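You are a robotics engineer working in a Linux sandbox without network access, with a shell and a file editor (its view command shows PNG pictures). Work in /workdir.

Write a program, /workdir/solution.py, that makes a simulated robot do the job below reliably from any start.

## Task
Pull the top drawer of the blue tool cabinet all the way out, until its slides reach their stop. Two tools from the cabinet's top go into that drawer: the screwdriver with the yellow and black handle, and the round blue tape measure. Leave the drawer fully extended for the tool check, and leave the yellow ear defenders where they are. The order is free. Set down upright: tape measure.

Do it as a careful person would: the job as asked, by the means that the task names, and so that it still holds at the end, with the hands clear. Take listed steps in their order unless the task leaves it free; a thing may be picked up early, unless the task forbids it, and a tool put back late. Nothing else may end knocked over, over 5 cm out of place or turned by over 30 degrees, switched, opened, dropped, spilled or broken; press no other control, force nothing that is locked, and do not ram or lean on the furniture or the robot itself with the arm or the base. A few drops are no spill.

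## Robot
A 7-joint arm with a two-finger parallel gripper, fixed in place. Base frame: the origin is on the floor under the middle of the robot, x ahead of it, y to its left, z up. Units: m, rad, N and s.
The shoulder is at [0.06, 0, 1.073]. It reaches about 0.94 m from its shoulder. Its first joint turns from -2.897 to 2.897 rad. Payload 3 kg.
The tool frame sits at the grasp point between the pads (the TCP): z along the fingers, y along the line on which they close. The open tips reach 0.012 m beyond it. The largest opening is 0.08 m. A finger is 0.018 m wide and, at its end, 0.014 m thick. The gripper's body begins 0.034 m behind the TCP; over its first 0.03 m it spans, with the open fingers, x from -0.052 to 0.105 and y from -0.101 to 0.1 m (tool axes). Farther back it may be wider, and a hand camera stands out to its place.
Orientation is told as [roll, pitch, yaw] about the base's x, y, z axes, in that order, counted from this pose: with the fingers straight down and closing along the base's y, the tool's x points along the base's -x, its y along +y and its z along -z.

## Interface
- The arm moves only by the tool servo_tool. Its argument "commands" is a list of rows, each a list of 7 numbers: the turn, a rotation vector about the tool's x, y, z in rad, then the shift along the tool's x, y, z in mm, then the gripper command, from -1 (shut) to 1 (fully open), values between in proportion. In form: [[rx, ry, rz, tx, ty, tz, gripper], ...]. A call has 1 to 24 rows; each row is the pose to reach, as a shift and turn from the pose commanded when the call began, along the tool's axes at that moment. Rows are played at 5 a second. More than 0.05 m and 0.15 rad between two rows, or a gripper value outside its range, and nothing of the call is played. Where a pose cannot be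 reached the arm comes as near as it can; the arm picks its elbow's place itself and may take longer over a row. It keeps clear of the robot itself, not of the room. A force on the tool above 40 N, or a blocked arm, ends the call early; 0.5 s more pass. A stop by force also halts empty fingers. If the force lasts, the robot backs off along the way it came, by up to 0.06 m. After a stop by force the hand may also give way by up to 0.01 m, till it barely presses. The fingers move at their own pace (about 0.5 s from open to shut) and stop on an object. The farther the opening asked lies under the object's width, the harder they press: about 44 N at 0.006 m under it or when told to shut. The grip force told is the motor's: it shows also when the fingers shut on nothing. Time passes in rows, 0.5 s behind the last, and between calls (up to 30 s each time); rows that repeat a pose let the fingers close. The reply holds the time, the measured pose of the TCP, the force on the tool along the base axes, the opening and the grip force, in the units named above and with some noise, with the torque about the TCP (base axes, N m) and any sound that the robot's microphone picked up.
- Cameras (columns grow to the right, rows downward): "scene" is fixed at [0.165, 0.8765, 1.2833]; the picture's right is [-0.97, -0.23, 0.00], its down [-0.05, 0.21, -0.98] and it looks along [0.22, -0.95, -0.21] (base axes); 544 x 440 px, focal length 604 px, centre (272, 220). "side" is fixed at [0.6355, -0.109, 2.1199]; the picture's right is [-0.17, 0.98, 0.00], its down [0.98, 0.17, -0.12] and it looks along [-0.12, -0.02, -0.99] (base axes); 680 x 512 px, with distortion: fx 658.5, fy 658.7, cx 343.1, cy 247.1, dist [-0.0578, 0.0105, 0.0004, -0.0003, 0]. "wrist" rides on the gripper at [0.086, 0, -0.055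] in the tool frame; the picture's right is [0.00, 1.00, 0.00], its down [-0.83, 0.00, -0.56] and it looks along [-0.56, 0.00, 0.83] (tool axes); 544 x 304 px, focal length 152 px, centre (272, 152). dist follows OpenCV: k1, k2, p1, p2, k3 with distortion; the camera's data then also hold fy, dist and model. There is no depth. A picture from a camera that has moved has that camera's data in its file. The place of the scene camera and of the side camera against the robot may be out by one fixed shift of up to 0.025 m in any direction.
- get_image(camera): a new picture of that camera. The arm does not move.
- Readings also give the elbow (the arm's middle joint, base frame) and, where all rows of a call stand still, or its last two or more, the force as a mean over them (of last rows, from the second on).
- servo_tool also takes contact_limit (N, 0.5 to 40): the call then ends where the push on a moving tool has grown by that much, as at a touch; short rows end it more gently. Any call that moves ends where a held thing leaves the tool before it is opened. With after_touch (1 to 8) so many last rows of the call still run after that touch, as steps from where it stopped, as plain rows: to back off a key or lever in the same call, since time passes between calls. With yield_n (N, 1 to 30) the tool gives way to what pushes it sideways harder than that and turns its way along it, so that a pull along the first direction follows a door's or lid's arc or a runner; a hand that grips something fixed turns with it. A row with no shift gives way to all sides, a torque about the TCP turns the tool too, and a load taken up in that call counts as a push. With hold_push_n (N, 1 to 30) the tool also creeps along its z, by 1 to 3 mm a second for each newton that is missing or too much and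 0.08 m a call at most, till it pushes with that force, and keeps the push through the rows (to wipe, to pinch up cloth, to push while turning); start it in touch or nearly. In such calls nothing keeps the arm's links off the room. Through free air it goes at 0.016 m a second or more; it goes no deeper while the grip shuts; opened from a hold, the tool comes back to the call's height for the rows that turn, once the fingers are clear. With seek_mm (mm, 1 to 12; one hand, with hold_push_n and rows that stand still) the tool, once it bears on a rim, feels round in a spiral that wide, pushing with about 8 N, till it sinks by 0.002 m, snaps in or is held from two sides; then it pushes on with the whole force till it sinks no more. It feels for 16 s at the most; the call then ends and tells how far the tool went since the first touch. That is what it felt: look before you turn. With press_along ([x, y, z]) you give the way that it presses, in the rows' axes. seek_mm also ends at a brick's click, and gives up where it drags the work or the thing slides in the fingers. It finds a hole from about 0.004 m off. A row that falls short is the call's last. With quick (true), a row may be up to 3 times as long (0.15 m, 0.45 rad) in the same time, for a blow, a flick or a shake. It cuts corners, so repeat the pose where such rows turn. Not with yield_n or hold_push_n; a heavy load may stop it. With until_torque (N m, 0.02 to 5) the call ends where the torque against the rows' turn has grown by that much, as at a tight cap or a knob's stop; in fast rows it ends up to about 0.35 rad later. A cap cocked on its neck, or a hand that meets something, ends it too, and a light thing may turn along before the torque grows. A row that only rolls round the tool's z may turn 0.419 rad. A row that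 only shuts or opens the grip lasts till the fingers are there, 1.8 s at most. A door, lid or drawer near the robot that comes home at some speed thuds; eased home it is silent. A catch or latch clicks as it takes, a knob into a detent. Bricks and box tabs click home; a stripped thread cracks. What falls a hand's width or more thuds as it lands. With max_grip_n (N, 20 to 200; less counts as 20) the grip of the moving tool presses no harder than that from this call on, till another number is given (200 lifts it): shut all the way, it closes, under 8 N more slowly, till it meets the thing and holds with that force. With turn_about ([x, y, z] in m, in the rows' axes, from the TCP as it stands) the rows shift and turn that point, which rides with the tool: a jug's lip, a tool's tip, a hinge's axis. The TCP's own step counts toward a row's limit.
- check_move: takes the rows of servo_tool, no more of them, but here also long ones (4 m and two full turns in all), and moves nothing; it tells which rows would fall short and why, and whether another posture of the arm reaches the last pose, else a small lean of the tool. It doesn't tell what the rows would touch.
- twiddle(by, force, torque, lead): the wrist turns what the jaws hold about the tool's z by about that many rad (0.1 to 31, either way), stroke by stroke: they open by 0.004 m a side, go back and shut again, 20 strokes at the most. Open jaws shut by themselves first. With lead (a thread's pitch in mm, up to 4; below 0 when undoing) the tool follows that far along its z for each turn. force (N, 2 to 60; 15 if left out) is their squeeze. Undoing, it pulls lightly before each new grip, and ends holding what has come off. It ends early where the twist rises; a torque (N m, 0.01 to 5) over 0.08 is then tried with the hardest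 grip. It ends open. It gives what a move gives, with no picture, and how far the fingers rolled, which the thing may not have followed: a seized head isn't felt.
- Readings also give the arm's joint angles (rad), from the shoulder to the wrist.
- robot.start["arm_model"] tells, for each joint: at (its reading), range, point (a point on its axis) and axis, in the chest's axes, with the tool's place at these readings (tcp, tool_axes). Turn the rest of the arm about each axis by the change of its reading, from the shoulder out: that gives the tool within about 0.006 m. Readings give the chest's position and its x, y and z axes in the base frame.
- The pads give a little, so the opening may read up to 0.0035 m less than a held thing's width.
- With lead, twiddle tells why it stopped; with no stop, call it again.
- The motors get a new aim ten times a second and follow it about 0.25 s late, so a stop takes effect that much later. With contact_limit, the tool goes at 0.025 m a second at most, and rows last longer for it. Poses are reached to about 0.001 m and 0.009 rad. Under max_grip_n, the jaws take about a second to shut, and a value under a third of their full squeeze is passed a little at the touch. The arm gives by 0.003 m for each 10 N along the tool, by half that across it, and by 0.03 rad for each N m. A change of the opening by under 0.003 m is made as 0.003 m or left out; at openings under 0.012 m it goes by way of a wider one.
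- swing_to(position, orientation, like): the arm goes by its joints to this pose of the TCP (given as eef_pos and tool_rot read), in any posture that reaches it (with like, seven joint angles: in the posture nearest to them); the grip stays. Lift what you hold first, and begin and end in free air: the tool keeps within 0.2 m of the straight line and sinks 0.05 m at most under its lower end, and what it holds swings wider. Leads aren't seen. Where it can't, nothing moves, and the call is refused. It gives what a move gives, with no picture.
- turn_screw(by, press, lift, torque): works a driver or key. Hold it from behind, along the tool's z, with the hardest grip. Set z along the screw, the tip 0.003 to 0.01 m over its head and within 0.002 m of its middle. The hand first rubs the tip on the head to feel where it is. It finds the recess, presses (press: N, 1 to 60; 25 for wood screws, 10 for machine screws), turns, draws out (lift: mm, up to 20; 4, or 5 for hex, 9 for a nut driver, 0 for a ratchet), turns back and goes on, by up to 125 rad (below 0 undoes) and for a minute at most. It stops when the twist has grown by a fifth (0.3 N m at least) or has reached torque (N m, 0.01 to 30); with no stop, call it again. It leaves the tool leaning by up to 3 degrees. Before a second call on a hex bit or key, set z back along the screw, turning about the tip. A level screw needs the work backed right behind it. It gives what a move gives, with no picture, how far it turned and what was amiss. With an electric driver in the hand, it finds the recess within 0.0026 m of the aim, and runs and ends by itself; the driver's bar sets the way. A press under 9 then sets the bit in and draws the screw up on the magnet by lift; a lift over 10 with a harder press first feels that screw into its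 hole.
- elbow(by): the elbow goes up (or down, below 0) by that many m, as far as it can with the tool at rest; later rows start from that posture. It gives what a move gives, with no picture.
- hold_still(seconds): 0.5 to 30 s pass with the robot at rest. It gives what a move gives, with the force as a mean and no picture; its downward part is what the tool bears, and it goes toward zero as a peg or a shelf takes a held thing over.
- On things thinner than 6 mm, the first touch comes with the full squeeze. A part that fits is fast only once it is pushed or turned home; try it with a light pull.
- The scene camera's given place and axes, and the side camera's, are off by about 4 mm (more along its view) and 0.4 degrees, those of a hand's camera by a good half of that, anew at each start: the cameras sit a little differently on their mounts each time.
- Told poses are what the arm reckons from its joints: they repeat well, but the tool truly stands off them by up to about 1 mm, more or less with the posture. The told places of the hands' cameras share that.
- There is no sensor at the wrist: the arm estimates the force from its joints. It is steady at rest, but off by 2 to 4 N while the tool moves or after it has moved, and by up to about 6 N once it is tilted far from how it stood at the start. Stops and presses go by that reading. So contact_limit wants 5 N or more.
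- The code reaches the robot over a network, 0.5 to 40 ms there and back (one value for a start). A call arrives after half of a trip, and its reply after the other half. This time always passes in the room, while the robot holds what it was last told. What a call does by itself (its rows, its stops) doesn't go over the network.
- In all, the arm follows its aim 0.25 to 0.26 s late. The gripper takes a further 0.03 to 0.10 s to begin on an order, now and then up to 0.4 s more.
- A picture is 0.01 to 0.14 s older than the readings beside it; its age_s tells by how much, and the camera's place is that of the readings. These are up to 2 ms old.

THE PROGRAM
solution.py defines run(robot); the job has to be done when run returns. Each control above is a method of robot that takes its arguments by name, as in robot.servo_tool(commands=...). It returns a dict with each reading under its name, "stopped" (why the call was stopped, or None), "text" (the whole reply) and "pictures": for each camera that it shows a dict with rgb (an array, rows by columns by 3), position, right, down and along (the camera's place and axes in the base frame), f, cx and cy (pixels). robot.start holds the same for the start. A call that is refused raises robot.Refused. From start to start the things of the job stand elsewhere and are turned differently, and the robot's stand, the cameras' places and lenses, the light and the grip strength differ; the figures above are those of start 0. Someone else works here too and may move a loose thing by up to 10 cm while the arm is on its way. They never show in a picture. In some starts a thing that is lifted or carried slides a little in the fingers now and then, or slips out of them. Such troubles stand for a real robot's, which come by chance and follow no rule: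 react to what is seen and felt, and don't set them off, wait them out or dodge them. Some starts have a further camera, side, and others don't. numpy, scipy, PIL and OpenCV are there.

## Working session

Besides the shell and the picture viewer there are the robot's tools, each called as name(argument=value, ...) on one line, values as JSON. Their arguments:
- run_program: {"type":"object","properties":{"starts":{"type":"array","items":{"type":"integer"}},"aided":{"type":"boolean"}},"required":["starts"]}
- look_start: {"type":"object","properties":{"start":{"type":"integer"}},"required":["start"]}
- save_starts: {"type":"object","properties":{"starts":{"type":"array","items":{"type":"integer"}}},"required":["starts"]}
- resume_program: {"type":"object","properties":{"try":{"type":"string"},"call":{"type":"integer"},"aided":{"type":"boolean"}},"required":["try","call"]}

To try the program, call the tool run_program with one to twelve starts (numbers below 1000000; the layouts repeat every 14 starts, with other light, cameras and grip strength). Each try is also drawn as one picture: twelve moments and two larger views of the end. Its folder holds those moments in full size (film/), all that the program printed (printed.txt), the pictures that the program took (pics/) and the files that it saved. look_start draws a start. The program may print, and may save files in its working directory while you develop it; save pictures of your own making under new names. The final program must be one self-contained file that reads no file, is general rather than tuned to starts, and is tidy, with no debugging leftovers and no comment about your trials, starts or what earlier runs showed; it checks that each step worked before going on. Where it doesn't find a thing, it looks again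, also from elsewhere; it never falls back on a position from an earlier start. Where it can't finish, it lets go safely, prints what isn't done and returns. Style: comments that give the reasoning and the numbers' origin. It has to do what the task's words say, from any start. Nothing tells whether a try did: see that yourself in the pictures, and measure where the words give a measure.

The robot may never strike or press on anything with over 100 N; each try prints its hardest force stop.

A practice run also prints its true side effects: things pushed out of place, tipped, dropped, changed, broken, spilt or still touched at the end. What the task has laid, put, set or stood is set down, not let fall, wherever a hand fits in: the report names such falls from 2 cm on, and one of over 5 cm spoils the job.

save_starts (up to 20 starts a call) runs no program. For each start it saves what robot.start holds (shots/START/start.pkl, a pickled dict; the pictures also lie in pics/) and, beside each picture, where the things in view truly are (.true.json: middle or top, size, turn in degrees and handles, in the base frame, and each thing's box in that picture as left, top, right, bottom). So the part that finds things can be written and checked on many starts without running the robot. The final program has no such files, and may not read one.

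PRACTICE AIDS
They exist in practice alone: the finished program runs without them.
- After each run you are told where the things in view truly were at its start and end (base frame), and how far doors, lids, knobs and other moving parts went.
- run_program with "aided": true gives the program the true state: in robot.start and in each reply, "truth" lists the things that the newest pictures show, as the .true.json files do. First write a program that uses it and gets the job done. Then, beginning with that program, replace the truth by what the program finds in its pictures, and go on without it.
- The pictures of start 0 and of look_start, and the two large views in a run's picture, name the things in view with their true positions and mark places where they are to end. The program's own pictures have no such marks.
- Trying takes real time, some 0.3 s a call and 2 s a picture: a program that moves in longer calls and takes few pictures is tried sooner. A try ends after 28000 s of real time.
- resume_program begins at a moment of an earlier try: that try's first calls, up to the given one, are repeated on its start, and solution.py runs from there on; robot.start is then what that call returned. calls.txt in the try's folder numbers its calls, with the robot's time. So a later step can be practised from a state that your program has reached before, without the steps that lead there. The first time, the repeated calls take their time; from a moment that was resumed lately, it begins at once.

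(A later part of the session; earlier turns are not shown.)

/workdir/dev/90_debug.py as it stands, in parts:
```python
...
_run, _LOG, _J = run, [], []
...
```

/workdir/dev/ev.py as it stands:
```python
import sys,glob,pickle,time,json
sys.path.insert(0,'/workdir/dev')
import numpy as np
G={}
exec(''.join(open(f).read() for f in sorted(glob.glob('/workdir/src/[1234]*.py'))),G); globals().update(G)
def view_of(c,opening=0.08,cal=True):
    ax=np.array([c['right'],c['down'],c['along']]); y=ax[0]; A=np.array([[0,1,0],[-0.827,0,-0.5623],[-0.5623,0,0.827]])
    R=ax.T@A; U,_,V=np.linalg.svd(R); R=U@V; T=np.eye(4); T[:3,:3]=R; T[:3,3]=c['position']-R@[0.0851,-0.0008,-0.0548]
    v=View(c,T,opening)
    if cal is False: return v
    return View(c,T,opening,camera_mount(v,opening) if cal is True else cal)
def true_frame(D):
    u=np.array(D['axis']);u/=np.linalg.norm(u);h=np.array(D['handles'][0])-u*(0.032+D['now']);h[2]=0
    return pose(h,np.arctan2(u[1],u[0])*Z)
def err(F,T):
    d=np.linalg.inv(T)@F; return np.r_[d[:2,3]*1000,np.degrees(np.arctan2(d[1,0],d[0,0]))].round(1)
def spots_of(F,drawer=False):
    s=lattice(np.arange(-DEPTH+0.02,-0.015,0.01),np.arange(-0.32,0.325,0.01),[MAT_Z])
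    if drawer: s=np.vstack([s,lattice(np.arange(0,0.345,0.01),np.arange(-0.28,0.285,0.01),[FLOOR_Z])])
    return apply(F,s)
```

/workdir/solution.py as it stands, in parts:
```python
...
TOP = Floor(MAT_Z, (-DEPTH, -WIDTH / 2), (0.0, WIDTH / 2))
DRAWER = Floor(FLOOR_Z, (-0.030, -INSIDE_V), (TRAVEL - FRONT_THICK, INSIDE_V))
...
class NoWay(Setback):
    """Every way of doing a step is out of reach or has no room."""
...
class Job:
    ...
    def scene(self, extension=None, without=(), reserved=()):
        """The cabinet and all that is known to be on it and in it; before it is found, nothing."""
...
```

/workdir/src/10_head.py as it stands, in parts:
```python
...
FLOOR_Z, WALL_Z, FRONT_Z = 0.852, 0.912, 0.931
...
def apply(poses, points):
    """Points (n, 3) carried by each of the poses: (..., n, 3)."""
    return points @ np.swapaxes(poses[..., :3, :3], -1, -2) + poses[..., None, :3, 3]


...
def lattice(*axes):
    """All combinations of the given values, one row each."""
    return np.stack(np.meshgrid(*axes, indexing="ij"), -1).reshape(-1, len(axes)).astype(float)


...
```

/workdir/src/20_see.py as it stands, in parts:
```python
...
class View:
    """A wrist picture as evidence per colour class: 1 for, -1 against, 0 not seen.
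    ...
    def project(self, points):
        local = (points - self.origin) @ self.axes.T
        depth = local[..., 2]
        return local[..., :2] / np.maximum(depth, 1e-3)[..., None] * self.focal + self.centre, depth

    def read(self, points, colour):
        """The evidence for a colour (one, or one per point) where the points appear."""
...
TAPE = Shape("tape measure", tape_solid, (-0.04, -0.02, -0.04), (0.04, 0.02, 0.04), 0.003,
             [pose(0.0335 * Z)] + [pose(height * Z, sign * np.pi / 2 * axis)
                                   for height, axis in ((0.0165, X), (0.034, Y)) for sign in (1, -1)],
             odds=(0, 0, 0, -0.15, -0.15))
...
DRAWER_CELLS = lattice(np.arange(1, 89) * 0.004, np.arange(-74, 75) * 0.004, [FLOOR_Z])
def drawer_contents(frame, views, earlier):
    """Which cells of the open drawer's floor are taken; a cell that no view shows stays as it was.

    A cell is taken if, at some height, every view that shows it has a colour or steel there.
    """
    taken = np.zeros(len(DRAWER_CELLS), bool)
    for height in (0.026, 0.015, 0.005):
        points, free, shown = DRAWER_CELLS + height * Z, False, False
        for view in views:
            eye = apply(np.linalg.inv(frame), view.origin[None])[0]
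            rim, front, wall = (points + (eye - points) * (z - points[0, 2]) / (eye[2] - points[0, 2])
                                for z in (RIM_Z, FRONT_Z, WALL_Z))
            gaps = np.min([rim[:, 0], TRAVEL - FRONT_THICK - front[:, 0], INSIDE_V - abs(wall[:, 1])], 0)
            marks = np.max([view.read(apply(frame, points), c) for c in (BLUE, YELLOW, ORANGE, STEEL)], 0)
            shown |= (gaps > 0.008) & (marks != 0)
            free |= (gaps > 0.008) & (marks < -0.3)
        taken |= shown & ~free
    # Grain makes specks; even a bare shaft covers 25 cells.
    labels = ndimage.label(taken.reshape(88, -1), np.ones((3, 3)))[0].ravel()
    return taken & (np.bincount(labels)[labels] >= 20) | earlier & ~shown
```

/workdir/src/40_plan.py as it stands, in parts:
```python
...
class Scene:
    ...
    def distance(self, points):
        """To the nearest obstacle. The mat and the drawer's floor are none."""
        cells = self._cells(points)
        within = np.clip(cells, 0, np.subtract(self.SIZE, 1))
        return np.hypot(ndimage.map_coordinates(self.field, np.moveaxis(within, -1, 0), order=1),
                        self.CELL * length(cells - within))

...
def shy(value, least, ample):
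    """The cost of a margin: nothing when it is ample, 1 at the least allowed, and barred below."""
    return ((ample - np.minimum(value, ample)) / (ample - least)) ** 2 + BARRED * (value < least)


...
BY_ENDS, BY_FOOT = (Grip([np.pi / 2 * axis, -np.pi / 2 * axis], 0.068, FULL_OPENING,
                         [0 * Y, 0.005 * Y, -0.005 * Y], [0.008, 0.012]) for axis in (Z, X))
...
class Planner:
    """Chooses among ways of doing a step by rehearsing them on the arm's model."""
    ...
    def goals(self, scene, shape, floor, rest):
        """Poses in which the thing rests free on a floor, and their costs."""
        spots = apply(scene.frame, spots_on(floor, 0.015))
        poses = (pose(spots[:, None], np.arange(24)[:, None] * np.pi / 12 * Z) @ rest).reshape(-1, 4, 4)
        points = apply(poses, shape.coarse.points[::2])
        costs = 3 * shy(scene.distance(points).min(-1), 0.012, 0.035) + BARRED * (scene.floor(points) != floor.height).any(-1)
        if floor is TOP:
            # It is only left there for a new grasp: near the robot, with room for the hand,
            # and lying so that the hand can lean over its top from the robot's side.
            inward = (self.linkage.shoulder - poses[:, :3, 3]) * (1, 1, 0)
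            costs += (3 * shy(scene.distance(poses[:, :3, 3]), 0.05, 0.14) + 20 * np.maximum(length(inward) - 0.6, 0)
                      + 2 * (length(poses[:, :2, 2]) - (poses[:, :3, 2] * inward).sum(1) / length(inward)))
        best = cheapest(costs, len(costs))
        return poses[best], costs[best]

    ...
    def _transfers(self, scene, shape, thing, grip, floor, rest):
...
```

run_program(starts=[0,4,7,8])

```text
start 0: the program ran to its end; ended at 176 s after 94 calls; force stops 0; side effects: none; picture: runs/010_start0/film.png
truly, at the start (base frame, m): top tool cabinet drawer middle [0.722, -0.227, 0.872], slid to 0.0 (shut 0.0, open 0.375); flat screwdriver middle [0.785, -0.404, 0.975], turned -29.0 degrees; tape measure middle [0.645, -0.444, 0.993], turned 46.0 degrees
truly, at the end (base frame, m): top tool cabinet drawer middle [0.457, 0.038, 0.872], slid to 0.3749 (shut 0.0, open 0.375); flat screwdriver middle [0.634, 0.053, 0.867], turned -14.0 degrees; top tool cabinet drawer inside top [0.521, -0.026, 0.852], turned -135.0 degrees; tape measure middle [0.706, 0.108, 0.886], turned 106.0 degrees; ear defenders middle [0.946, -0.239, 1.001], turned -25.0 degrees; cross screwdriver middle [0.492, -0.139, 0.867], turned 45.0 degrees
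truly, parts that move: top tool cabinet drawer slides from 0 (shut) to 375 (open) mm: 0 at the start, 0 to 375 on the way, 374.9 at the end; second tool cabinet drawer slides from 0 (shut) to 375 (open) mm: 0 at the start, 0 to 0 on the way, 0 at the end; third tool cabinet drawer slides from 0 (shut) to 375 (open) mm: 0 at the start, 0 to 0 on the way, 0 at the end; fourth tool cabinet drawer slides from 0 (shut) to 375 (open) mm: 0 at the start, 0 to 0 on the way, 0 at the end
3.125  0.   ] -4.9 dir [ 0.  0. -1.] at [-0. -0. 10.] lift 0.06 w 0.032 cost 6.7 tilt 0/0 from [-0.2274, 0.2082, 0.9935, -1.5789] goal [0.12, -0.2246, 0.8855, -0.5239]
  #44 feel left 0.0012 {} [-0.171  0.778 -0.716  1.269  0.503  1.272  1.482]
  #45 shut 0.0323
  #49 stopped: stopped in row 8: the force on the tool changed by as much as was asked; the commanded pose now lies on the ro | at [0.7051, 0.1092, 0.8949] F [-0.6, -1.9, -1.4] open 0.0323
  #49 feel left 0.0244 {'expected': 0.028} [ 0.503  0.56  -0.374  1.794  0.272  0.838  1.306]
  #54 swing [ 0.541 -0.52  -0.394  2.349 -0.197  1.285  1.033] off 0.02
  #57 swing [ 0.672 -0.677 -0.641  2.372 -0.393  1.358 -0.161] off 0.00
  #60 swing [ 0.176  0.246 -0.532  1.311  0.127  1.618  0.45 ] off 0.01
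  #63 swing [-0.061  0.239 -0.536  1.318  0.126  1.616 -0.579] off 0.01
    search ['ear  0.53', 'scre -0.07', 'scre 0.68', 'tape 0.39', 'tape 0.01 LYING']
#65 survey ext 0.3750 [ 0.631 -0.135] {'ear defenders': ([0.921, -0.282, 1.001], -24), 'screwdriver': ([0.733, -0.374, 0.975], -30), 'tape measure': ([0.71, 0.107, 0.885], 109)} contents 731 cpu 35
  #66 swing [-0.29   0.557 -0.323  1.178  0.178  1.302 -0.066] off 0.01
    fit screwdriver 0.68
  #71 approach screwdriver [ 0.734 -0.376  0.975] corr [ 1.25  -2.188  0.   ] 0.0 dir [ 0.131 -0.    -0.991] at [ 5.347 -0.     4.957] lift 0.04 w 0.032 cost 3.8 tilt 8/8 from [-0.2439, 0.0979, 0.9755, -2.8819] goal [0.18, -0.1049, 0.8675, -2.6182]
  #73 feel left 0.0007 {} [-0.321  0.778 -0.281  1.204  0.223  1.058 -0.086]
  #74 shut 0.0326
  #78 stopped: stopped in row 8: the force on the tool changed by as much as was asked; the commanded pose now lies on the ro | at [0.5824, 0.0658, 0.8722] F [-1.1, -1.7, 0.3] open 0.0326
  #78 feel left 0.0247 {'expected': 0.028} [ 0.19   0.236 -0.061  2.395 -0.091  0.389  0.473]
  #83 swing [ 0.066 -0.48   0.005  2.356  0.005  1.262  0.855] off 0.01
  #86 swing [ 0.335 -0.565 -0.382  2.384 -0.211  1.297 -0.328] off 0.01
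  #89 swing [ 0.159  0.236 -0.504  1.319  0.113  1.611  0.456] off 0.04
  #92 swing [-0.075  0.232 -0.513  1.326  0.112  1.609 -0.569] off 0.03
    search ['ear  0.53', 'scre 0.73', 'scre 0.02', 'tape 0.41', 'tape 0.01 LYING']
#94 survey ext 0.3750 [ 0.631 -0.135] {'ear defenders': ([0.92, -0.283, 1.001], -24), 'screwdriver': ([0.575, 0.067, 0.867], -14), 'tape measure': ([0.71, 0.107, 0.885], 109)} contents 759 cpu 48
Done: the drawer is out at its stop, with the screwdriver and the upright tape measure in it.

start 4: the program ran to its end; ended at 229 s after 120 calls; force stops 0; side effects: none; picture: runs/010_start4/film.png
truly, at the start (base frame, m): top tool cabinet drawer middle [0.621, 0.4, 0.872], slid to 0.0 (shut 0.0, open 0.375); flat screwdriver middle [0.581, 0.249, 0.975], turned 119.0 degrees; tape measure middle [0.809, 0.195, 0.993], turned 147.0 degrees
truly, at the end (base frame, m): top tool cabinet drawer middle [0.246, 0.4, 0.872], slid to 0.375 (shut 0.0, open 0.375); flat screwdriver middle [0.34, 0.506, 0.867], turned 180.0 degrees; top tool cabinet drawer inside top [0.336, 0.4, 0.852], turned -90.0 degrees; tape measure middle [0.233, 0.625, 0.886], turned -45.0 degrees; ear defenders middle [0.788, 0.55, 1.001], turned 20.0 degrees
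truly, parts that move: top tool cabinet drawer slides from 0 (shut) to 375 (open) mm: 0 at the start, 0 to 375 on the way, 375 at the end; second tool cabinet drawer slides from 0 (shut) to 375 (open) mm: 0 at the start, 0 to 0 on the way, 0 at the end; third tool cabinet drawer slides from 0 (shut) to 375 (open) mm: 0 at the start, 0 to 0 on the way, 0 at the end; fourth tool cabinet drawer slides from 0 (shut) to 375 (open) mm: 0 at the start, 0 to 0 on the way, 0 at the end
': ([0.61, 0.195, 0.975], 120), 'tape measure': ([0.234, 0.624, 0.885], -45)} contents 841 cpu 34
  #67 swing [ 0.305  0.068  0.047  1.826 -0.003  1.243  1.407] off 0.17
    fit screwdriver 0.73
  #72 approach screwdriver [0.609 0.197 0.975] corr [-1.481  1.296  0.   ] -0.9 dir [ 0.  0. -1.] at [6. 0. 2.] lift 0.04 w 0.032 cost 4.0 tilt 0/0 from [-0.119, 0.203, 0.9755, -1.07] goal [0.09, -0.1048, 0.8675, -0.0013]
  #74 feel left 0.0010 {} [ 0.307  0.206  0.049  2.056 -0.012  0.876  1.438]
  #75 shut 0.0
Setback: the screwdriver is not between the jaws; looking again.
  #80 swing [ 0.869 -0.436  0.175  2.316  0.079  1.255  0.609] off 0.00
  #83 swing [ 1.091 -0.433 -0.183  2.311 -0.075  1.257 -0.627] off 0.01
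  #86 swing [ 0.881  0.206 -0.202  1.332  0.042  1.609  0.686] off 0.03
  #89 swing [ 0.538  0.257 -0.223  1.264  0.061  1.63  -0.85 ] off 0.02
    search ['ear  0.39', 'scre -0.26', 'scre 0.75', 'tape 0.47', 'tape 0.01']
#91 survey ext 0.3735 [0.489 0.399] {'ear defenders': ([0.801, 0.499, 1.001], 22), 'screwdriver': ([0.605, 0.117, 0.975], 122), 'tape measure': ([0.234, 0.624, 0.885], -45)} contents 815 cpu 47
  #92 swing [ 0.325 -0.017 -0.101  1.929 -0.002  1.223  1.234] off 0.31
    fit screwdriver 0.72
  #97 approach screwdriver [0.604 0.119 0.975] corr [-0.938  1.562  0.   ] -0.0 dir [ 0.  0. -1.] at [6. 0. 2.] lift 0.04 w 0.032 cost 4.7 tilt 0/0 from [-0.114, 0.2806, 0.9755, -1.0159] goal [0.09, -0.1047, 0.8675, -0.0019]
  #99 feel left 0.0004 {} [ 0.316  0.134 -0.091  2.157  0.012  0.852  1.236]
  #100 shut 0.0328
  #104 stopped: stopped in row 8: the force on the tool changed by as much as was asked; the commanded pose now lies on the ro | at [0.3942, 0.5038, 0.8679] F [-0.5, 0.2, 0.9] open 0.0319
  #104 feel left 0.0234 {'expected': 0.028} [ 0.731  0.466  0.262  2.007 -0.187  0.696  1.107]
  #109 swing [ 0.864 -0.438  0.178  2.316  0.08   1.257  0.609] off 0.01
  #112 swing [ 1.07  -0.433 -0.164  2.313 -0.068  1.253 -0.627] off 0.01
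  #115 swing [ 0.899  0.208 -0.222  1.332  0.047  1.609  0.681] off 0.01
  #118 swing [ 0.555  0.251 -0.241  1.272  0.058  1.623 -0.855] off 0.01
    search ['ear  0.41', 'scre 0.78', 'scre 0.05', 'tape 0.46', 'tape 0.00 LYING']
#120 survey ext 0.3735 [0.489 0.399] {'ear defenders': ([0.802, 0.498, 1.001], 19), 'screwdriver': ([0.401, 0.503, 0.867], -178), 'tape measure': ([0.234, 0.624, 0.885], -45)} contents 844 cpu 59
Done: the drawer is out at its stop, with the screwdriver and the upright tape measure in it.

start 7: the program ran to its end; ended at 219 s after 119 calls; force stops 0; side effects: none; picture: runs/010_start7/film.png
truly, at the start (base frame, m): top tool cabinet drawer middle [0.671, 0.35, 0.872], slid to 0.0 (shut 0.0, open 0.375); flat screwdriver middle [0.85, 0.174, 0.975], turned -2.0 degrees; tape measure middle [0.699, 0.269, 0.993], turned 101.0 degrees
truly, at the end (base frame, m): top tool cabinet drawer middle [0.296, 0.35, 0.872], slid to 0.375 (shut 0.0, open 0.375); flat screwdriver middle [0.43, 0.54, 0.867], turned 46.0 degrees; top tool cabinet drawer inside top [0.386, 0.35, 0.852], turned -90.0 degrees; tape measure middle [0.483, 0.378, 0.886], turned 0.0 degrees; ear defenders middle [0.801, 0.5, 1.001], turned 20.0 degrees
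truly, parts that move: top tool cabinet drawer slides from 0 (shut) to 375 (open) mm: 0 at the start, 0 to 375 on the way, 375 at the end; second tool cabinet drawer slides from 0 (shut) to 375 (open) mm: 0 at the start, 0 to 0 on the way, 0 at the end; third tool cabinet drawer slides from 0 (shut) to 375 (open) mm: 0 at the start, 0 to 0 on the way, 0 at the end; fourth tool cabinet drawer slides from 0 (shut) to 375 (open) mm: 0 at the start, 0 to 0 on the way, 0 at the end
55, 3.0952] goal [0.1799, -0.1498, 0.8675, -2.3635]
  #73 stopped: stopped in row 14: the force on the tool changed by as much as was asked; the commanded pose now lies on the r | at [0.7957, 0.1735, 0.9959] F [1.7, -1.6, -1.2] open 0.0509
  #74 stopped: stopped in row 2: the force on the tool changed by as much as was asked; the commanded pose now lies on the ro | at [0.7956, 0.1734, 0.9959] F [0.6, -1.5, -0.1] open 0.0509
  #74 feel left 0.0184 {} [ 0.428  0.778 -0.312  1.134  0.227  1.257  0.173]
Setback: the fingers met something beside the screwdriver; looking again.
  #79 swing [ 0.703 -0.49   0.168  2.36   0.084  1.265  0.435] off 0.00
  #82 swing [ 0.867 -0.438 -0.136  2.32  -0.059  1.258 -0.812] off 0.04
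  #85 swing [ 0.737  0.237 -0.171  1.29   0.044  1.618  0.571] off 0.07
  #88 swing [ 0.293  0.393 -0.045  1.058  0.017  1.691 -0.927] off 0.04
    search ['ear  0.47', 'scre -0.22', 'scre 0.72', 'tape 0.54', 'tape -0.08']
#90 survey ext 0.3735 [0.539 0.348] {'ear defenders': ([0.812, 0.448, 1.001], 22), 'screwdriver': ([0.752, 0.136, 0.975], -4), 'tape measure': ([0.482, 0.375, 0.885], -1)} contents 708 cpu 44
  #91 swing [ 0.012  0.545  0.267  1.157 -0.138  1.457  0.328] off 0.01
    fit screwdriver 0.74
  #96 approach screwdriver [0.752 0.136 0.975] corr [ 0.313 -0.312  0.   ] 0.0 dir [ 0.  0. -1.] at [6. 0. 2.] lift 0.04 w 0.032 cost 4.7 tilt 0/0 from [-0.2113, 0.2137, 0.9755, 3.0646] goal [0.15, -0.1496, 0.8675, -2.3628]
  #98 feel left 0.0004 {} [ 0.003  0.602  0.241  1.463 -0.154  1.096  0.346]
  #99 shut 0.0331
  #103 stopped: stopped in row 7: the force on the tool changed by as much as was asked; the commanded pose now lies on the ro | at [0.3926, 0.4997, 0.8697] F [0.6, -1.1, 0.6] open 0.0331
  #103 feel left 0.0252 {'expected': 0.028} [ 0.456  0.504  0.543  2.019 -0.391  0.717  0.452]
  #108 swing [ 0.45  -0.524  0.38   2.354  0.194  1.281  0.333] off 0.00
  #111 swing [ 0.527 -0.44   0.157  2.318  0.072  1.258 -0.927] off 0.02
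  #114 swing [ 0.541  0.239  0.068  1.281 -0.014  1.623  0.607] off 0.07
  #117 swing [ 0.211  0.396  0.073  1.051 -0.03   1.695 -0.902] off 0.07
    search ['ear  0.48', 'scre 0.59', 'scre -0.02', 'tape 0.52', 'tape -0.14 LYING']
#119 survey ext 0.3735 [0.539 0.347] {'ear defenders': ([0.812, 0.448, 1.001], 22), 'screwdriver': ([0.386, 0.492, 0.867], 46), 'tape measure': ([0.481, 0.376, 0.885], 1)} contents 711 cpu 56
Done: the drawer is out at its stop, with the screwdriver and the upright tape measure in it.

start 8: the program ran to its end; ended at 182 s after 95 calls; force stops 0; side effects: none; picture: runs/010_start8/film.png
truly, at the start (base frame, m): top tool cabinet drawer middle [0.671, 0.35, 0.872], slid to 0.0 (shut 0.0, open 0.375); flat screwdriver middle [0.574, 0.16, 0.975], turned 90.0 degrees; tape measure middle [0.681, 0.178, 0.993], turned -147.0 degrees
truly, at the end (base frame, m): top tool cabinet drawer middle [0.296, 0.35, 0.872], slid to 0.375 (shut 0.0, open 0.375); flat screwdriver middle [0.344, 0.537, 0.867], turned -177.0 degrees; top tool cabinet drawer inside top [0.386, 0.35, 0.852], turned -90.0 degrees; tape measure middle [0.254, 0.456, 0.886], turned 0.0 degrees; ear defenders middle [0.724, 0.5, 1.001], turned 20.0 degrees
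truly, parts that move: top tool cabinet drawer slides from 0 (shut) to 375 (open) mm: 0 at the start, 0 to 375 on the way, 375 at the end; second tool cabinet drawer slides from 0 (shut) to 375 (open) mm: 0 at the start, 0 to 0 on the way, 0 at the end; third tool cabinet drawer slides from 0 (shut) to 375 (open) mm: 0 at the start, 0 to 0 on the way, 0 at the end; fourth tool cabinet drawer slides from 0 (shut) to 375 (open) mm: 0 at the start, 0 to 0 on the way, 0 at the end
29  -0.903  0.   ] -1.8 dir [-0.131  0.    -0.991] at [ 1.305 -0.     9.914] lift 0.04 w 0.032 cost 7.7 tilt 8/8 from [-0.1405, 0.1744, 0.9935, 0.556] goal [0.2851, -0.1047, 0.8855, 3.1409]
  #44 feel left 0.0016 {} [ 0.693  0.321 -0.457  1.895  0.237  0.843 -0.443]
  #45 shut 0.0319
  #50 stopped: stopped in row 8: the force on the tool changed by as much as was asked; the commanded pose now lies on the ro | at [0.2564, 0.4557, 0.8952] F [-0.6, -0.7, -2.3] open 0.0319
  #50 feel left 0.0248 {'expected': 0.028} [ 1.173  0.157 -0.033  2.368  0.199  0.677 -2.161]
  #55 swing [ 0.464 -0.503  0.372  2.34   0.187  1.281  0.351] off 0.01
  #58 swing [ 0.531 -0.428  0.161  2.309  0.068  1.257 -0.916] off 0.02
  #61 swing [ 0.534  0.241  0.077  1.281 -0.017  1.616  0.611] off 0.08
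  #64 swing [ 0.253  0.401  0.016  1.045 -0.007  1.695 -0.913] off 0.02
    search ['ear  0.56', 'scre -0.25', 'scre 0.76', 'tape 0.50', 'tape 0.07']
#66 survey ext 0.3745 [0.54  0.351] {'ear defenders': ([0.738, 0.451, 1.001], 23), 'screwdriver': ([0.575, 0.1, 0.975], 90), 'tape measure': ([0.255, 0.455, 0.885], 0)} contents 867 cpu 33
  #67 swing [ 0.168 -0.003  0.023  1.874  0.021  1.384 -1.396] off 0.02
    fit screwdriver 0.73
  #72 approach screwdriver [0.575 0.101 0.975] corr [0.094 0.923 0.   ] -0.9 dir [-0.     0.12  -0.993] at [ 6.    -0.958  7.942] lift 0.04 w 0.032 cost 11.0 tilt 7/0 from [-0.0348, 0.2497, 0.9755, -1.58] goal [0.135, -0.1805, 0.8675, -0.0014]
  #74 feel left 0.0006 {} [ 0.168  0.103  0.03   2.155  0.024  0.997 -1.382]
  #75 shut 0.0331
  #79 stopped: stopped in row 7: the force on the tool changed by as much as was asked; the commanded pose now lies on the ro | at [0.3981, 0.5307, 0.8761] F [-0.4, -0.8, 0.9] open 0.0331
  #79 feel left 0.0256 {'expected': 0.028} [ 0.658  0.525  0.367  1.906 -0.269  0.756 -1.969]
  #84 swing [ 0.124 -0.607  0.641  2.335  0.36   1.328  0.192] off 0.02
  #87 swing [ 0.305 -0.454  0.349  2.307  0.164  1.271 -0.998] off 0.04
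  #90 swing [ 0.354  0.255  0.298  1.272 -0.07   1.628  0.641] off 0.05
  #93 swing [ 0.059  0.417  0.3    1.033 -0.12   1.709 -0.86 ] off 0.01
    search ['ear  0.55', 'scre 0.78', 'scre 0.01', 'tape 0.49', 'tape -0.15 LYING']
#95 survey ext 0.3735 [0.54  0.351] {'ear defenders': ([0.739, 0.45, 1.001], 22), 'screwdriver': ([0.405, 0.539, 0.867], -174), 'tape measure': ([0.255, 0.456, 0.885], -1)} contents 847 cpu 45
Done: the drawer is out at its stop, with the screwdriver and the upright tape measure in it.
```

```bash
cd /workdir; for s in 0 4 7 8; do echo "=== $s"; grep -v "swing\|    fit" runs/010_start$s/printed.txt | cut -c1-300 | head -22 | grep -v "feel left 0.00\|shut 0.02"; done
```

```text
=== 0
mount [-0.2 -2.2  1.6]
    search ['ear  0.58', 'scre 0.67', 'tape 0.36']
cabinet [ 0.631 -0.135] 135.02
#12 survey ext 0.0000 [ 0.631 -0.135] {'ear defenders': ([0.921, -0.282, 1.001], -24), 'screwdriver': ([0.733, -0.375, 0.975], -30), 'tape measure': ([0.646, -0.445, 0.993], 48)} contents 13112 cpu 8
  #20 stopped: stopped in row 6: the force on the tool changed by as much as was asked; the commanded pose now lies on the ro | at [0.4294, 0.2359, 0.9162] F [6.6, -2.3, -2.3] open 0.0238
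  #20 feel left 0.0200 {'limit': 12, 'expected': 0.021} [ 0.691  0.445  0.374  2.361 -1.388  1.806  1.251]
    search ['ear  0.50', 'scre -0.11', 'scre 0.68', 'tape -0.35', 'tape 0.39']
#36 survey ext 0.3750 [ 0.631 -0.135] {'ear defenders': ([0.92, -0.283, 1.001], -24), 'screwdriver': ([0.733, -0.375, 0.975], -30), 'tape measure': ([0.646, -0.446, 0.993], 49)} contents 698 cpu 18
  #42 approach tape measure [ 0.645 -0.443  0.993] corr [-1.562  3.125  0.   ] -4.9 dir [ 0.  0. -1.] at [-0. -0. 10.] lift 0.06 w 0.032 cost 6.7 tilt 0/0 from [-0.2274, 0.2082, 0.9935, -1.5789] goal [0.12, -0.2246, 0.8855, -0.5239]
  #45 shut 0.0323
  #49 stopped: stopped in row 8: the force on the tool changed by as much as was asked; the commanded pose now lies on the ro | at [0.7051, 0.1092, 0.8949] F [-0.6, -1.9, -1.4] open 0.0323
  #49 feel left 0.0244 {'expected': 0.028} [ 0.503  0.56  -0.374  1.794  0.272  0.838  1.306]
    search ['ear  0.53', 'scre -0.07', 'scre 0.68', 'tape 0.39', 'tape 0.01 LYING']
#65 survey ext 0.3750 [ 0.631 -0.135] {'ear defenders': ([0.921, -0.282, 1.001], -24), 'screwdriver': ([0.733, -0.374, 0.975], -30), 'tape measure': ([0.71, 0.107, 0.885], 109)} contents 731 cpu 35
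  #71 approach screwdriver [ 0.734 -0.376  0.975] corr [ 1.25  -2.188  0.   ] 0.0 dir [ 0.131 -0.    -0.991] at [ 5.347 -0.     4.957] lift 0.04 w 0.032 cost 3.8 tilt 8/8 from [-0.2439, 0.0979, 0.9755, -2.8819] goal [0.18, -0.1049, 0.8675, -2.6182]
  #74 shut 0.0326
  #78 stopped: stopped in row 8: the force on the tool changed by as much as was asked; the commanded pose now lies on the ro | at [0.5824, 0.0658, 0.8722] F [-1.1, -1.7, 0.3] open 0.0326
  #78 feel left 0.0247 {'expected': 0.028} [ 0.19   0.236 -0.061  2.395 -0.091  0.389  0.473]
=== 4
mount [ 1.8 -0.4 -8.8]
    search ['ear  0.45', 'scre 0.76', 'tape 0.38']
cabinet [0.489 0.399] -179.88
#12 survey ext 0.0000 [0.489 0.399] {'ear defenders': ([0.801, 0.497, 1.001], 20), 'screwdriver': ([0.61, 0.195, 0.975], 120), 'tape measure': ([0.811, 0.194, 0.993], 148)} contents 13112 cpu 8
  #20 stopped: stopped in row 6: the force on the tool changed by as much as was asked; the commanded pose now lies on the ro | at [0.0834, 0.4583, 0.9161] F [1.5, 6.1, 3.3] open 0.0239
  #20 feel left 0.0200 {'limit': 12, 'expected': 0.021} [ 1.606  0.545  0.391  2.189 -1.302  1.902  1.211]
    search ['ear  0.39', 'scre -0.26', 'scre 0.77', 'tape -1.00', 'tape 0.39']
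#36 survey ext 0.3735 [0.489 0.399] {'ear defenders': ([0.802, 0.499, 1.001], 18), 'screwdriver': ([0.611, 0.195, 0.975], 120), 'tape measure': ([0.81, 0.195, 0.993], 149)} contents 857 cpu 19
  #42 approach tape measure [0.808 0.195 0.993] corr [-1.832  0.381  0.   ] -1.8 dir [-0.259  0.    -0.966] at [ 2.588 -0.     9.659] lift 0.04 w 0.032 cost 7.7 tilt 15/15 from [-0.3189, 0.2049, 0.9935, -0.5814] goal [0.2549, -0.2247, 0.8855, 2.355]
  #45 shut 0.0319
  #50 stopped: stopped in row 7: the force on the tool changed by as much as was asked; the commanded pose now lies on the ro | at [0.2359, 0.6227, 0.895] F [-0.6, -0.2, 0.7] open 0.0319
  #50 feel left 0.0248 {'expected': 0.028} [ 0.892  0.503  0.389  1.937  0.086  0.62  -1.199]
    search ['ear  0.40', 'scre -0.27', 'scre 0.78', 'tape 0.47', 'tape 0.00']
#66 survey ext 0.3725 [0.49  0.399] {'ear defenders': ([0.8, 0.498, 1.001], 20), 'screwdriver': ([0.61, 0.195, 0.975], 120), 'tape measure': ([0.234, 0.624, 0.885], -45)} contents 841 cpu 34
  #72 approach screwdriver [0.609 0.197 0.975] corr [-1.481  1.296  0.   ] -0.9 dir [ 0.  0. -1.] at [6. 0. 2.] lift 0.04 w 0.032 cost 4.0 tilt 0/0 from [-0.119, 0.203, 0.9755, -1.07] goal [0.09, -0.1048, 0.8675, -0.0013]
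  #75 shut 0.0
Setback: the screwdriver is not between the jaws; looking again.
    search ['ear  0.39', 'scre -0.26', 'scre 0.75', 'tape 0.47', 'tape 0.01']
=== 7
mount [ 1.4 -0.2  3.2]
    search ['ear  0.55', 'scre 0.68', 'tape 0.44']
cabinet [0.539 0.348] -179.62
#12 survey ext 0.0000 [0.539 0.348] {'ear defenders': ([0.812, 0.448, 1.001], 23), 'screwdriver': ([0.789, 0.175, 0.975], -2), 'tape measure': ([0.699, 0.266, 0.993], 101)} contents 13112 cpu 7
  #20 stopped: stopped in row 6: the force on the tool changed by as much as was asked; the commanded pose now lies on the ro | at [0.1338, 0.4074, 0.9162] F [1.3, 6.6, -1.8] open 0.0239
  #20 feel left 0.0199 {'limit': 12, 'expected': 0.021} [ 1.449  0.449  0.463  2.389 -1.333  1.864 -1.85 ]
    search ['ear  0.48', 'scre -0.15', 'scre 0.68', 'tape -0.42', 'tape 0.47']
#36 survey ext 0.3725 [0.539 0.348] {'ear defenders': ([0.812, 0.449, 1.001], 22), 'screwdriver': ([0.789, 0.175, 0.975], -3), 'tape measure': ([0.699, 0.265, 0.993], 101)} contents 577 cpu 18
  #42 approach tape measure [0.7   0.265 0.993] corr [0.958 0.004 0.   ] 0.9 dir [ 0.131 -0.    -0.991] at [-1.305  0.     9.914] lift 0.04 w 0.032 cost 4.7 tilt 8/8 from [-0.1599, 0.0834, 0.9935, -1.3747] goal [0.06, -0.0301, 0.8855, 3.1345]
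  #45 shut 0.0319
  #49 stopped: stopped in row 7: the force on the tool changed by as much as was asked; the commanded pose now lies on the ro | at [0.4771, 0.3777, 0.895] F [0.1, 0.3, -3.2] open 0.0319
  #49 feel left 0.0246 {'expected': 0.028} [ 0.972  0.276 -0.222  2.246 -0.066  0.531  0.819]
    search ['ear  0.49', 'scre -0.26', 'scre 0.70', 'tape 0.50', 'tape -0.08']
#65 survey ext 0.3735 [0.539 0.347] {'ear defenders': ([0.812, 0.448, 1.001], 22), 'screwdriver': ([0.789, 0.175, 0.975], -2), 'tape measure': ([0.481, 0.375, 0.885], 1)} contents 631 cpu 33
  #71 approach screwdriver [0.789 0.174 0.975] corr [ 0.625 -0.312  0.   ] 0.0 dir [ 0.  0. -1.] at [6. 0. 2.] lift 0.04 w 0.032 cost 4.7 tilt 0/0 from [-0.2491, 0.1752, 0.9755, 3.0952] goal [0.1799, -0.1498, 0.8675, -2.3635]
  #73 stopped: stopped in row 14: the force on the tool changed by as much as was asked; the commanded pose now lies on the r | at [0.7957, 0.1735, 0.9959] F [1.7, -1.6, -1.2] open 0.0509
  #74 stopped: stopped in row 2: the force on the tool changed by as much as was asked; the commanded pose now lies on the ro | at [0.7956, 0.1734, 0.9959] F [0.6, -1.5, -0.1] open 0.0509
  #74 feel left 0.0184 {} [ 0.428  0.778 -0.312  1.134  0.227  1.257  0.173]
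Setback: the fingers met something beside the screwdriver; looking again.
=== 8
mount [-1.4 -2.8 -2.8]
    search ['ear  0.59', 'scre 0.74', 'tape 0.49']
cabinet [0.54  0.351] -179.98
#12 survey ext 0.0000 [0.54  0.351] {'ear defenders': ([0.739, 0.45, 1.001], 22), 'screwdriver': ([0.574, 0.1, 0.975], 90), 'tape measure': ([0.68, 0.178, 0.993], -145)} contents 13112 cpu 7
  #20 stopped: stopped in row 6: the force on the tool changed by as much as was asked; the commanded pose now lies on the ro | at [0.1354, 0.41, 0.9161] F [5.3, 4.4, 0.3] open 0.024
  #20 feel left 0.0200 {'limit': 12, 'expected': 0.021} [ 1.658  0.41   0.246  2.395 -1.297  1.768  1.265]
    search ['ear  0.54', 'scre -0.26', 'scre 0.74', 'tape -1.00', 'tape 0.51']
#36 survey ext 0.3745 [0.54  0.351] {'ear defenders': ([0.739, 0.45, 1.001], 22), 'screwdriver': ([0.575, 0.1, 0.975], 90), 'tape measure': ([0.681, 0.178, 0.993], -146)} contents 886 cpu 19
  #42 approach tape measure [0.681 0.177 0.993] corr [ 0.29  -0.903  0.   ] -1.8 dir [-0.131  0.    -0.991] at [ 1.305 -0.     9.914] lift 0.04 w 0.032 cost 7.7 tilt 8/8 from [-0.1405, 0.1744, 0.9935, 0.556] goal [0.2851, -0.1047, 0.8855, 3.1409]
  #45 shut 0.0319
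  #50 stopped: stopped in row 8: the force on the tool changed by as much as was asked; the commanded pose now lies on the ro | at [0.2564, 0.4557, 0.8952] F [-0.6, -0.7, -2.3] open 0.0319
  #50 feel left 0.0248 {'expected': 0.028} [ 1.173  0.157 -0.033  2.368  0.199  0.677 -2.161]
    search ['ear  0.56', 'scre -0.25', 'scre 0.76', 'tape 0.50', 'tape 0.07']
#66 survey ext 0.3745 [0.54  0.351] {'ear defenders': ([0.738, 0.451, 1.001], 23), 'screwdriver': ([0.575, 0.1, 0.975], 90), 'tape measure': ([0.255, 0.455, 0.885], 0)} contents 867 cpu 33
  #72 approach screwdriver [0.575 0.101 0.975] corr [0.094 0.923 0.   ] -0.9 dir [-0.     0.12  -0.993] at [ 6.    -0.958  7.942] lift 0.04 w 0.032 cost 11.0 tilt 7/0 from [-0.0348, 0.2497, 0.9755, -1.58] goal [0.135, -0.1805, 0.8675, -0.0014]
  #75 shut 0.0331
  #79 stopped: stopped in row 7: the force on the tool changed by as much as was asked; the commanded pose now lies on the ro | at [0.3981, 0.5307, 0.8761] F [-0.4, -0.8, 0.9] open 0.0331
  #79 feel left 0.0256 {'expected': 0.028} [ 0.658  0.525  0.367  1.906 -0.269  0.756 -1.969]
```

```bash
cd /workdir && cat > dev/c1.py <<'EOF'
from ev import *
out=[]
for r in sys.argv[1:]:
    L=pickle.load(open(f'/workdir/runs/{r}/log.pkl','rb')); F=L[8]['frame']
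    ls=L[4:6]; vs=[View(l['picture'],l['tool'],l['opening'],l['mount']) for l in ls]
    C=drawer_contents(F,vs,np.ones(len(DRAWER_CELLS),bool)).reshape(88,-1)
    g=apply(F,lattice(np.arange(4,356)*0.001,np.arange(-296,300)*0.001,[FLOOR_Z+0.008]))
    row=[]
    for l,v in zip(ls,vs):
        px=v.project(g)[0].reshape(352,596,2).astype(np.float32)
        im=cv2.remap((255*(l['picture']['rgb']/255.)**0.7).astype(np.uint8),px[...,0],px[...,1],cv2.INTER_LINEAR)
        row.append(im)
    m=cv2.resize(C.astype(np.uint8),(596,352),interpolation=cv2.INTER_NEAREST); im=row[0].copy(); im[m>0]=im[m>0]*0.5+(0,127,0); row.append(im)
    out.append(np.hstack(row)[...,::-1])
cv2.imwrite('/workdir/pics/z.png',cv2.resize(np.vstack(out),None,fx=0.8,fy=0.8,interpolation=cv2.INTER_AREA))
EOF
cd dev && python c1.py 010_start7 010_start0 010_start4 010_start8
```

```text
(no output)
```

View /workdir/pics/z.png

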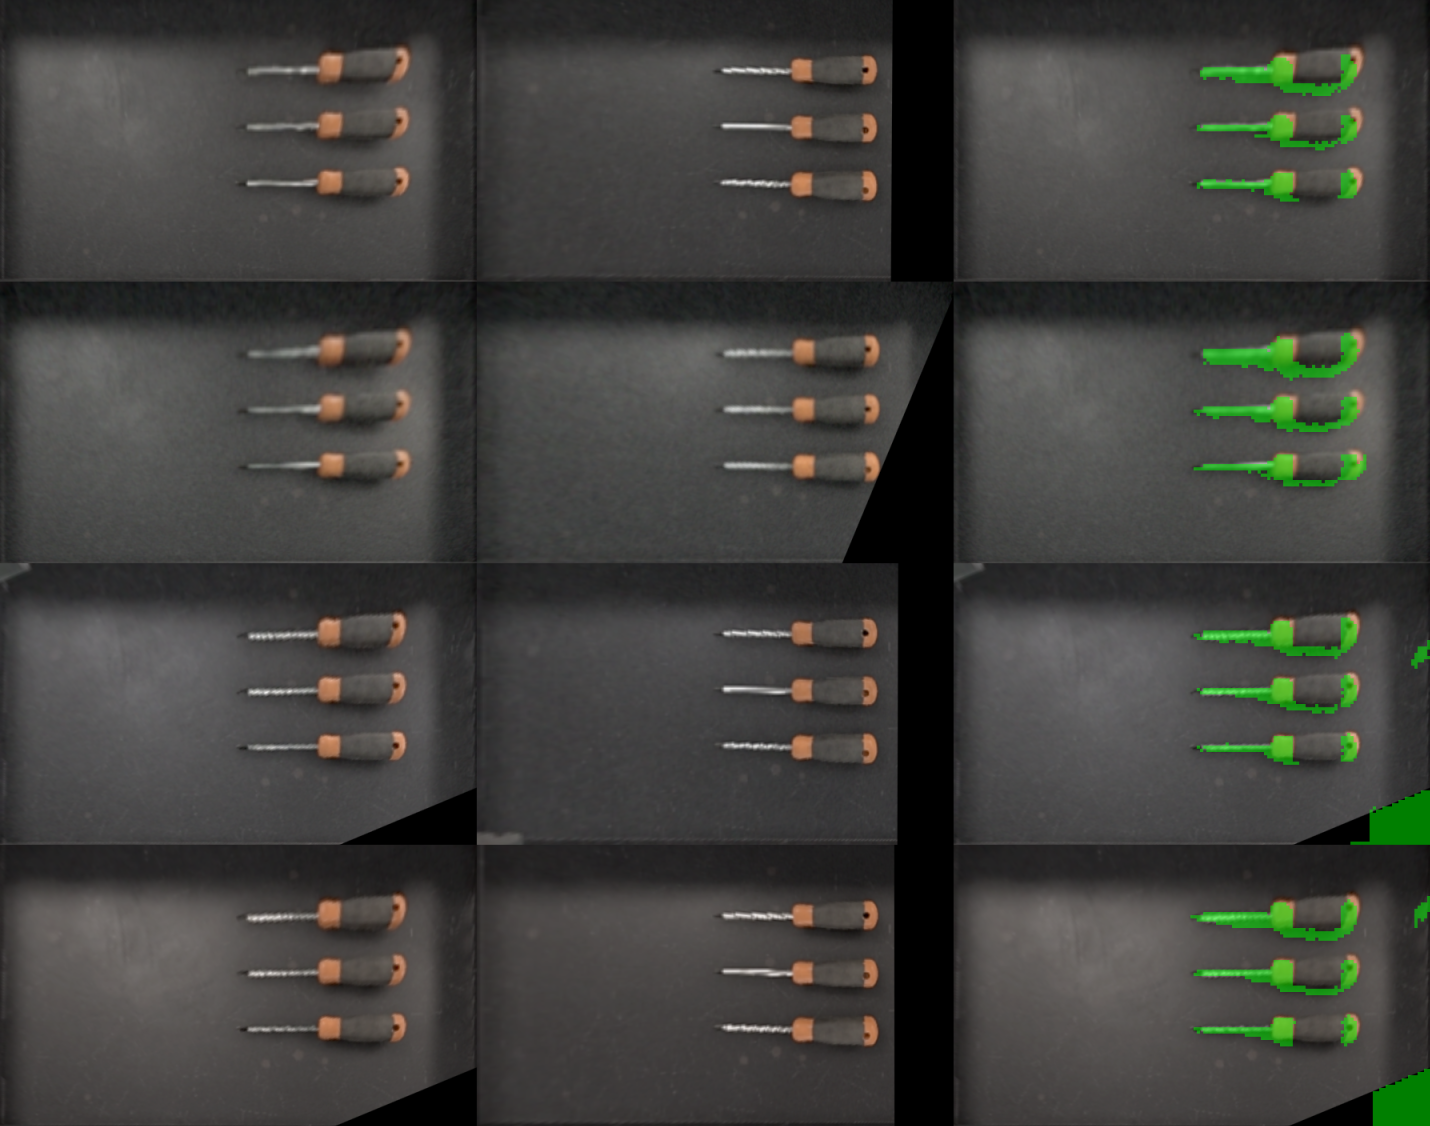

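```bash
cd /workdir && python - <<'EOF'
p='src/20_see.py'; s=open(p).read()
old=s[s.index("    # Grain makes specks"):]
new='''    # Grain makes specks; even a bare shaft covers 25 cells.
    labels = ndimage.label(taken.reshape(88, -1), np.ones((3, 3)))[0]
    taken = (labels > 0) & (np.bincount(labels.ravel())[labels] >= 20)
    # Blackened tips and dark grips hardly show against the liner: they add 8 mm all round.
    return ndimage.binary_dilation(taken, np.ones((5, 5))).ravel() | earlier & ~shown
'''
s=s.replace(old,new); open(p,'w').write(s)
p='src/40_plan.py'; s=open(p).read()
s=s.replace("shy(scene.distance(points).min(-1), 0.012, 0.035)","shy(scene.distance(points).min(-1), 0.008, 0.055)")
open(p,'w').write(s)
open('dev/91_lay.py','w').write('''
# ---- development: lay the tape measure on a face first
_tr0, _goals0, _LAID = Planner.transfers, Planner.goals, []
def _tr1(self, scene, shape, thing):
    if shape is not TAPE or thing[2, 2] < 0.5 or _LAID and _LAID[-1] == 'seen':
        if shape is TAPE: _LAID.append('seen')
        return _tr0(self, scene, shape, thing)
    _LAID.append('asked')
    rng = np.random.default_rng(int(abs(thing[0, 3] + _J[0].mount.sum()) * 1e6))
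    for _ in range(12):
        floor, rest, yaw = [TOP, DRAWER][rng.integers(2)], TAPE.rests[rng.integers(1, 3)], rng.random() * 6.28
        def goals(s, sc, sh, fl, rs):
            p, c = _goals0(s, sc, sh, fl, rs); k = (p[:, 0, 0] * np.cos(yaw) + p[:, 1, 0] * np.sin(yaw) > 0.9) & (c < 12)
            if not k.any(): raise NoWay('x')
            return p[k], 0 * c[k]
        Planner.goals = goals
        try: return self._transfers(scene, TAPE, thing, BY_ENDS, floor, rest)
        except NoWay: pass
        finally: Planner.goals = _goals0
    return []
Planner.transfers = _tr1
''')
EOF
cat > build.sh <<'EOF'
#!/bin/bash
cd /workdir
case "$1" in
  final) cat src/*.py > solution.py;;
  lay) cat src/*.py dev/90_debug.py dev/91_lay.py > solution.py;;
  *) cat src/*.py dev/90_debug.py > solution.py;;
esac
python -c "import ast;ast.parse(open('solution.py').read())" && wc -l solution.py
EOF
cat > dev/log.sh <<'EOF'
#!/bin/bash
# short log of a run: log.sh 011
for d in /workdir/runs/$1_*; do echo "=== $(basename $d)"; grep -v "swing\|    fit\|feel left 0.00[01]\|shut 0.02[34]\|^mount\|^cabinet\|true in hand" $d/printed.txt | sed -e 's/stopped: stopped in row [0-9]*: the force on the tool changed by as much[^|]*/touch /' -e "s/'ear defenders'/ED/; s/'screwdriver'/SD/; s/'tape measure'/TM/" | cut -c1-${2:-230}; done
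EOF
chmod +x dev/log.sh; ./build.sh lay
```

```text
1323 solution.py
```

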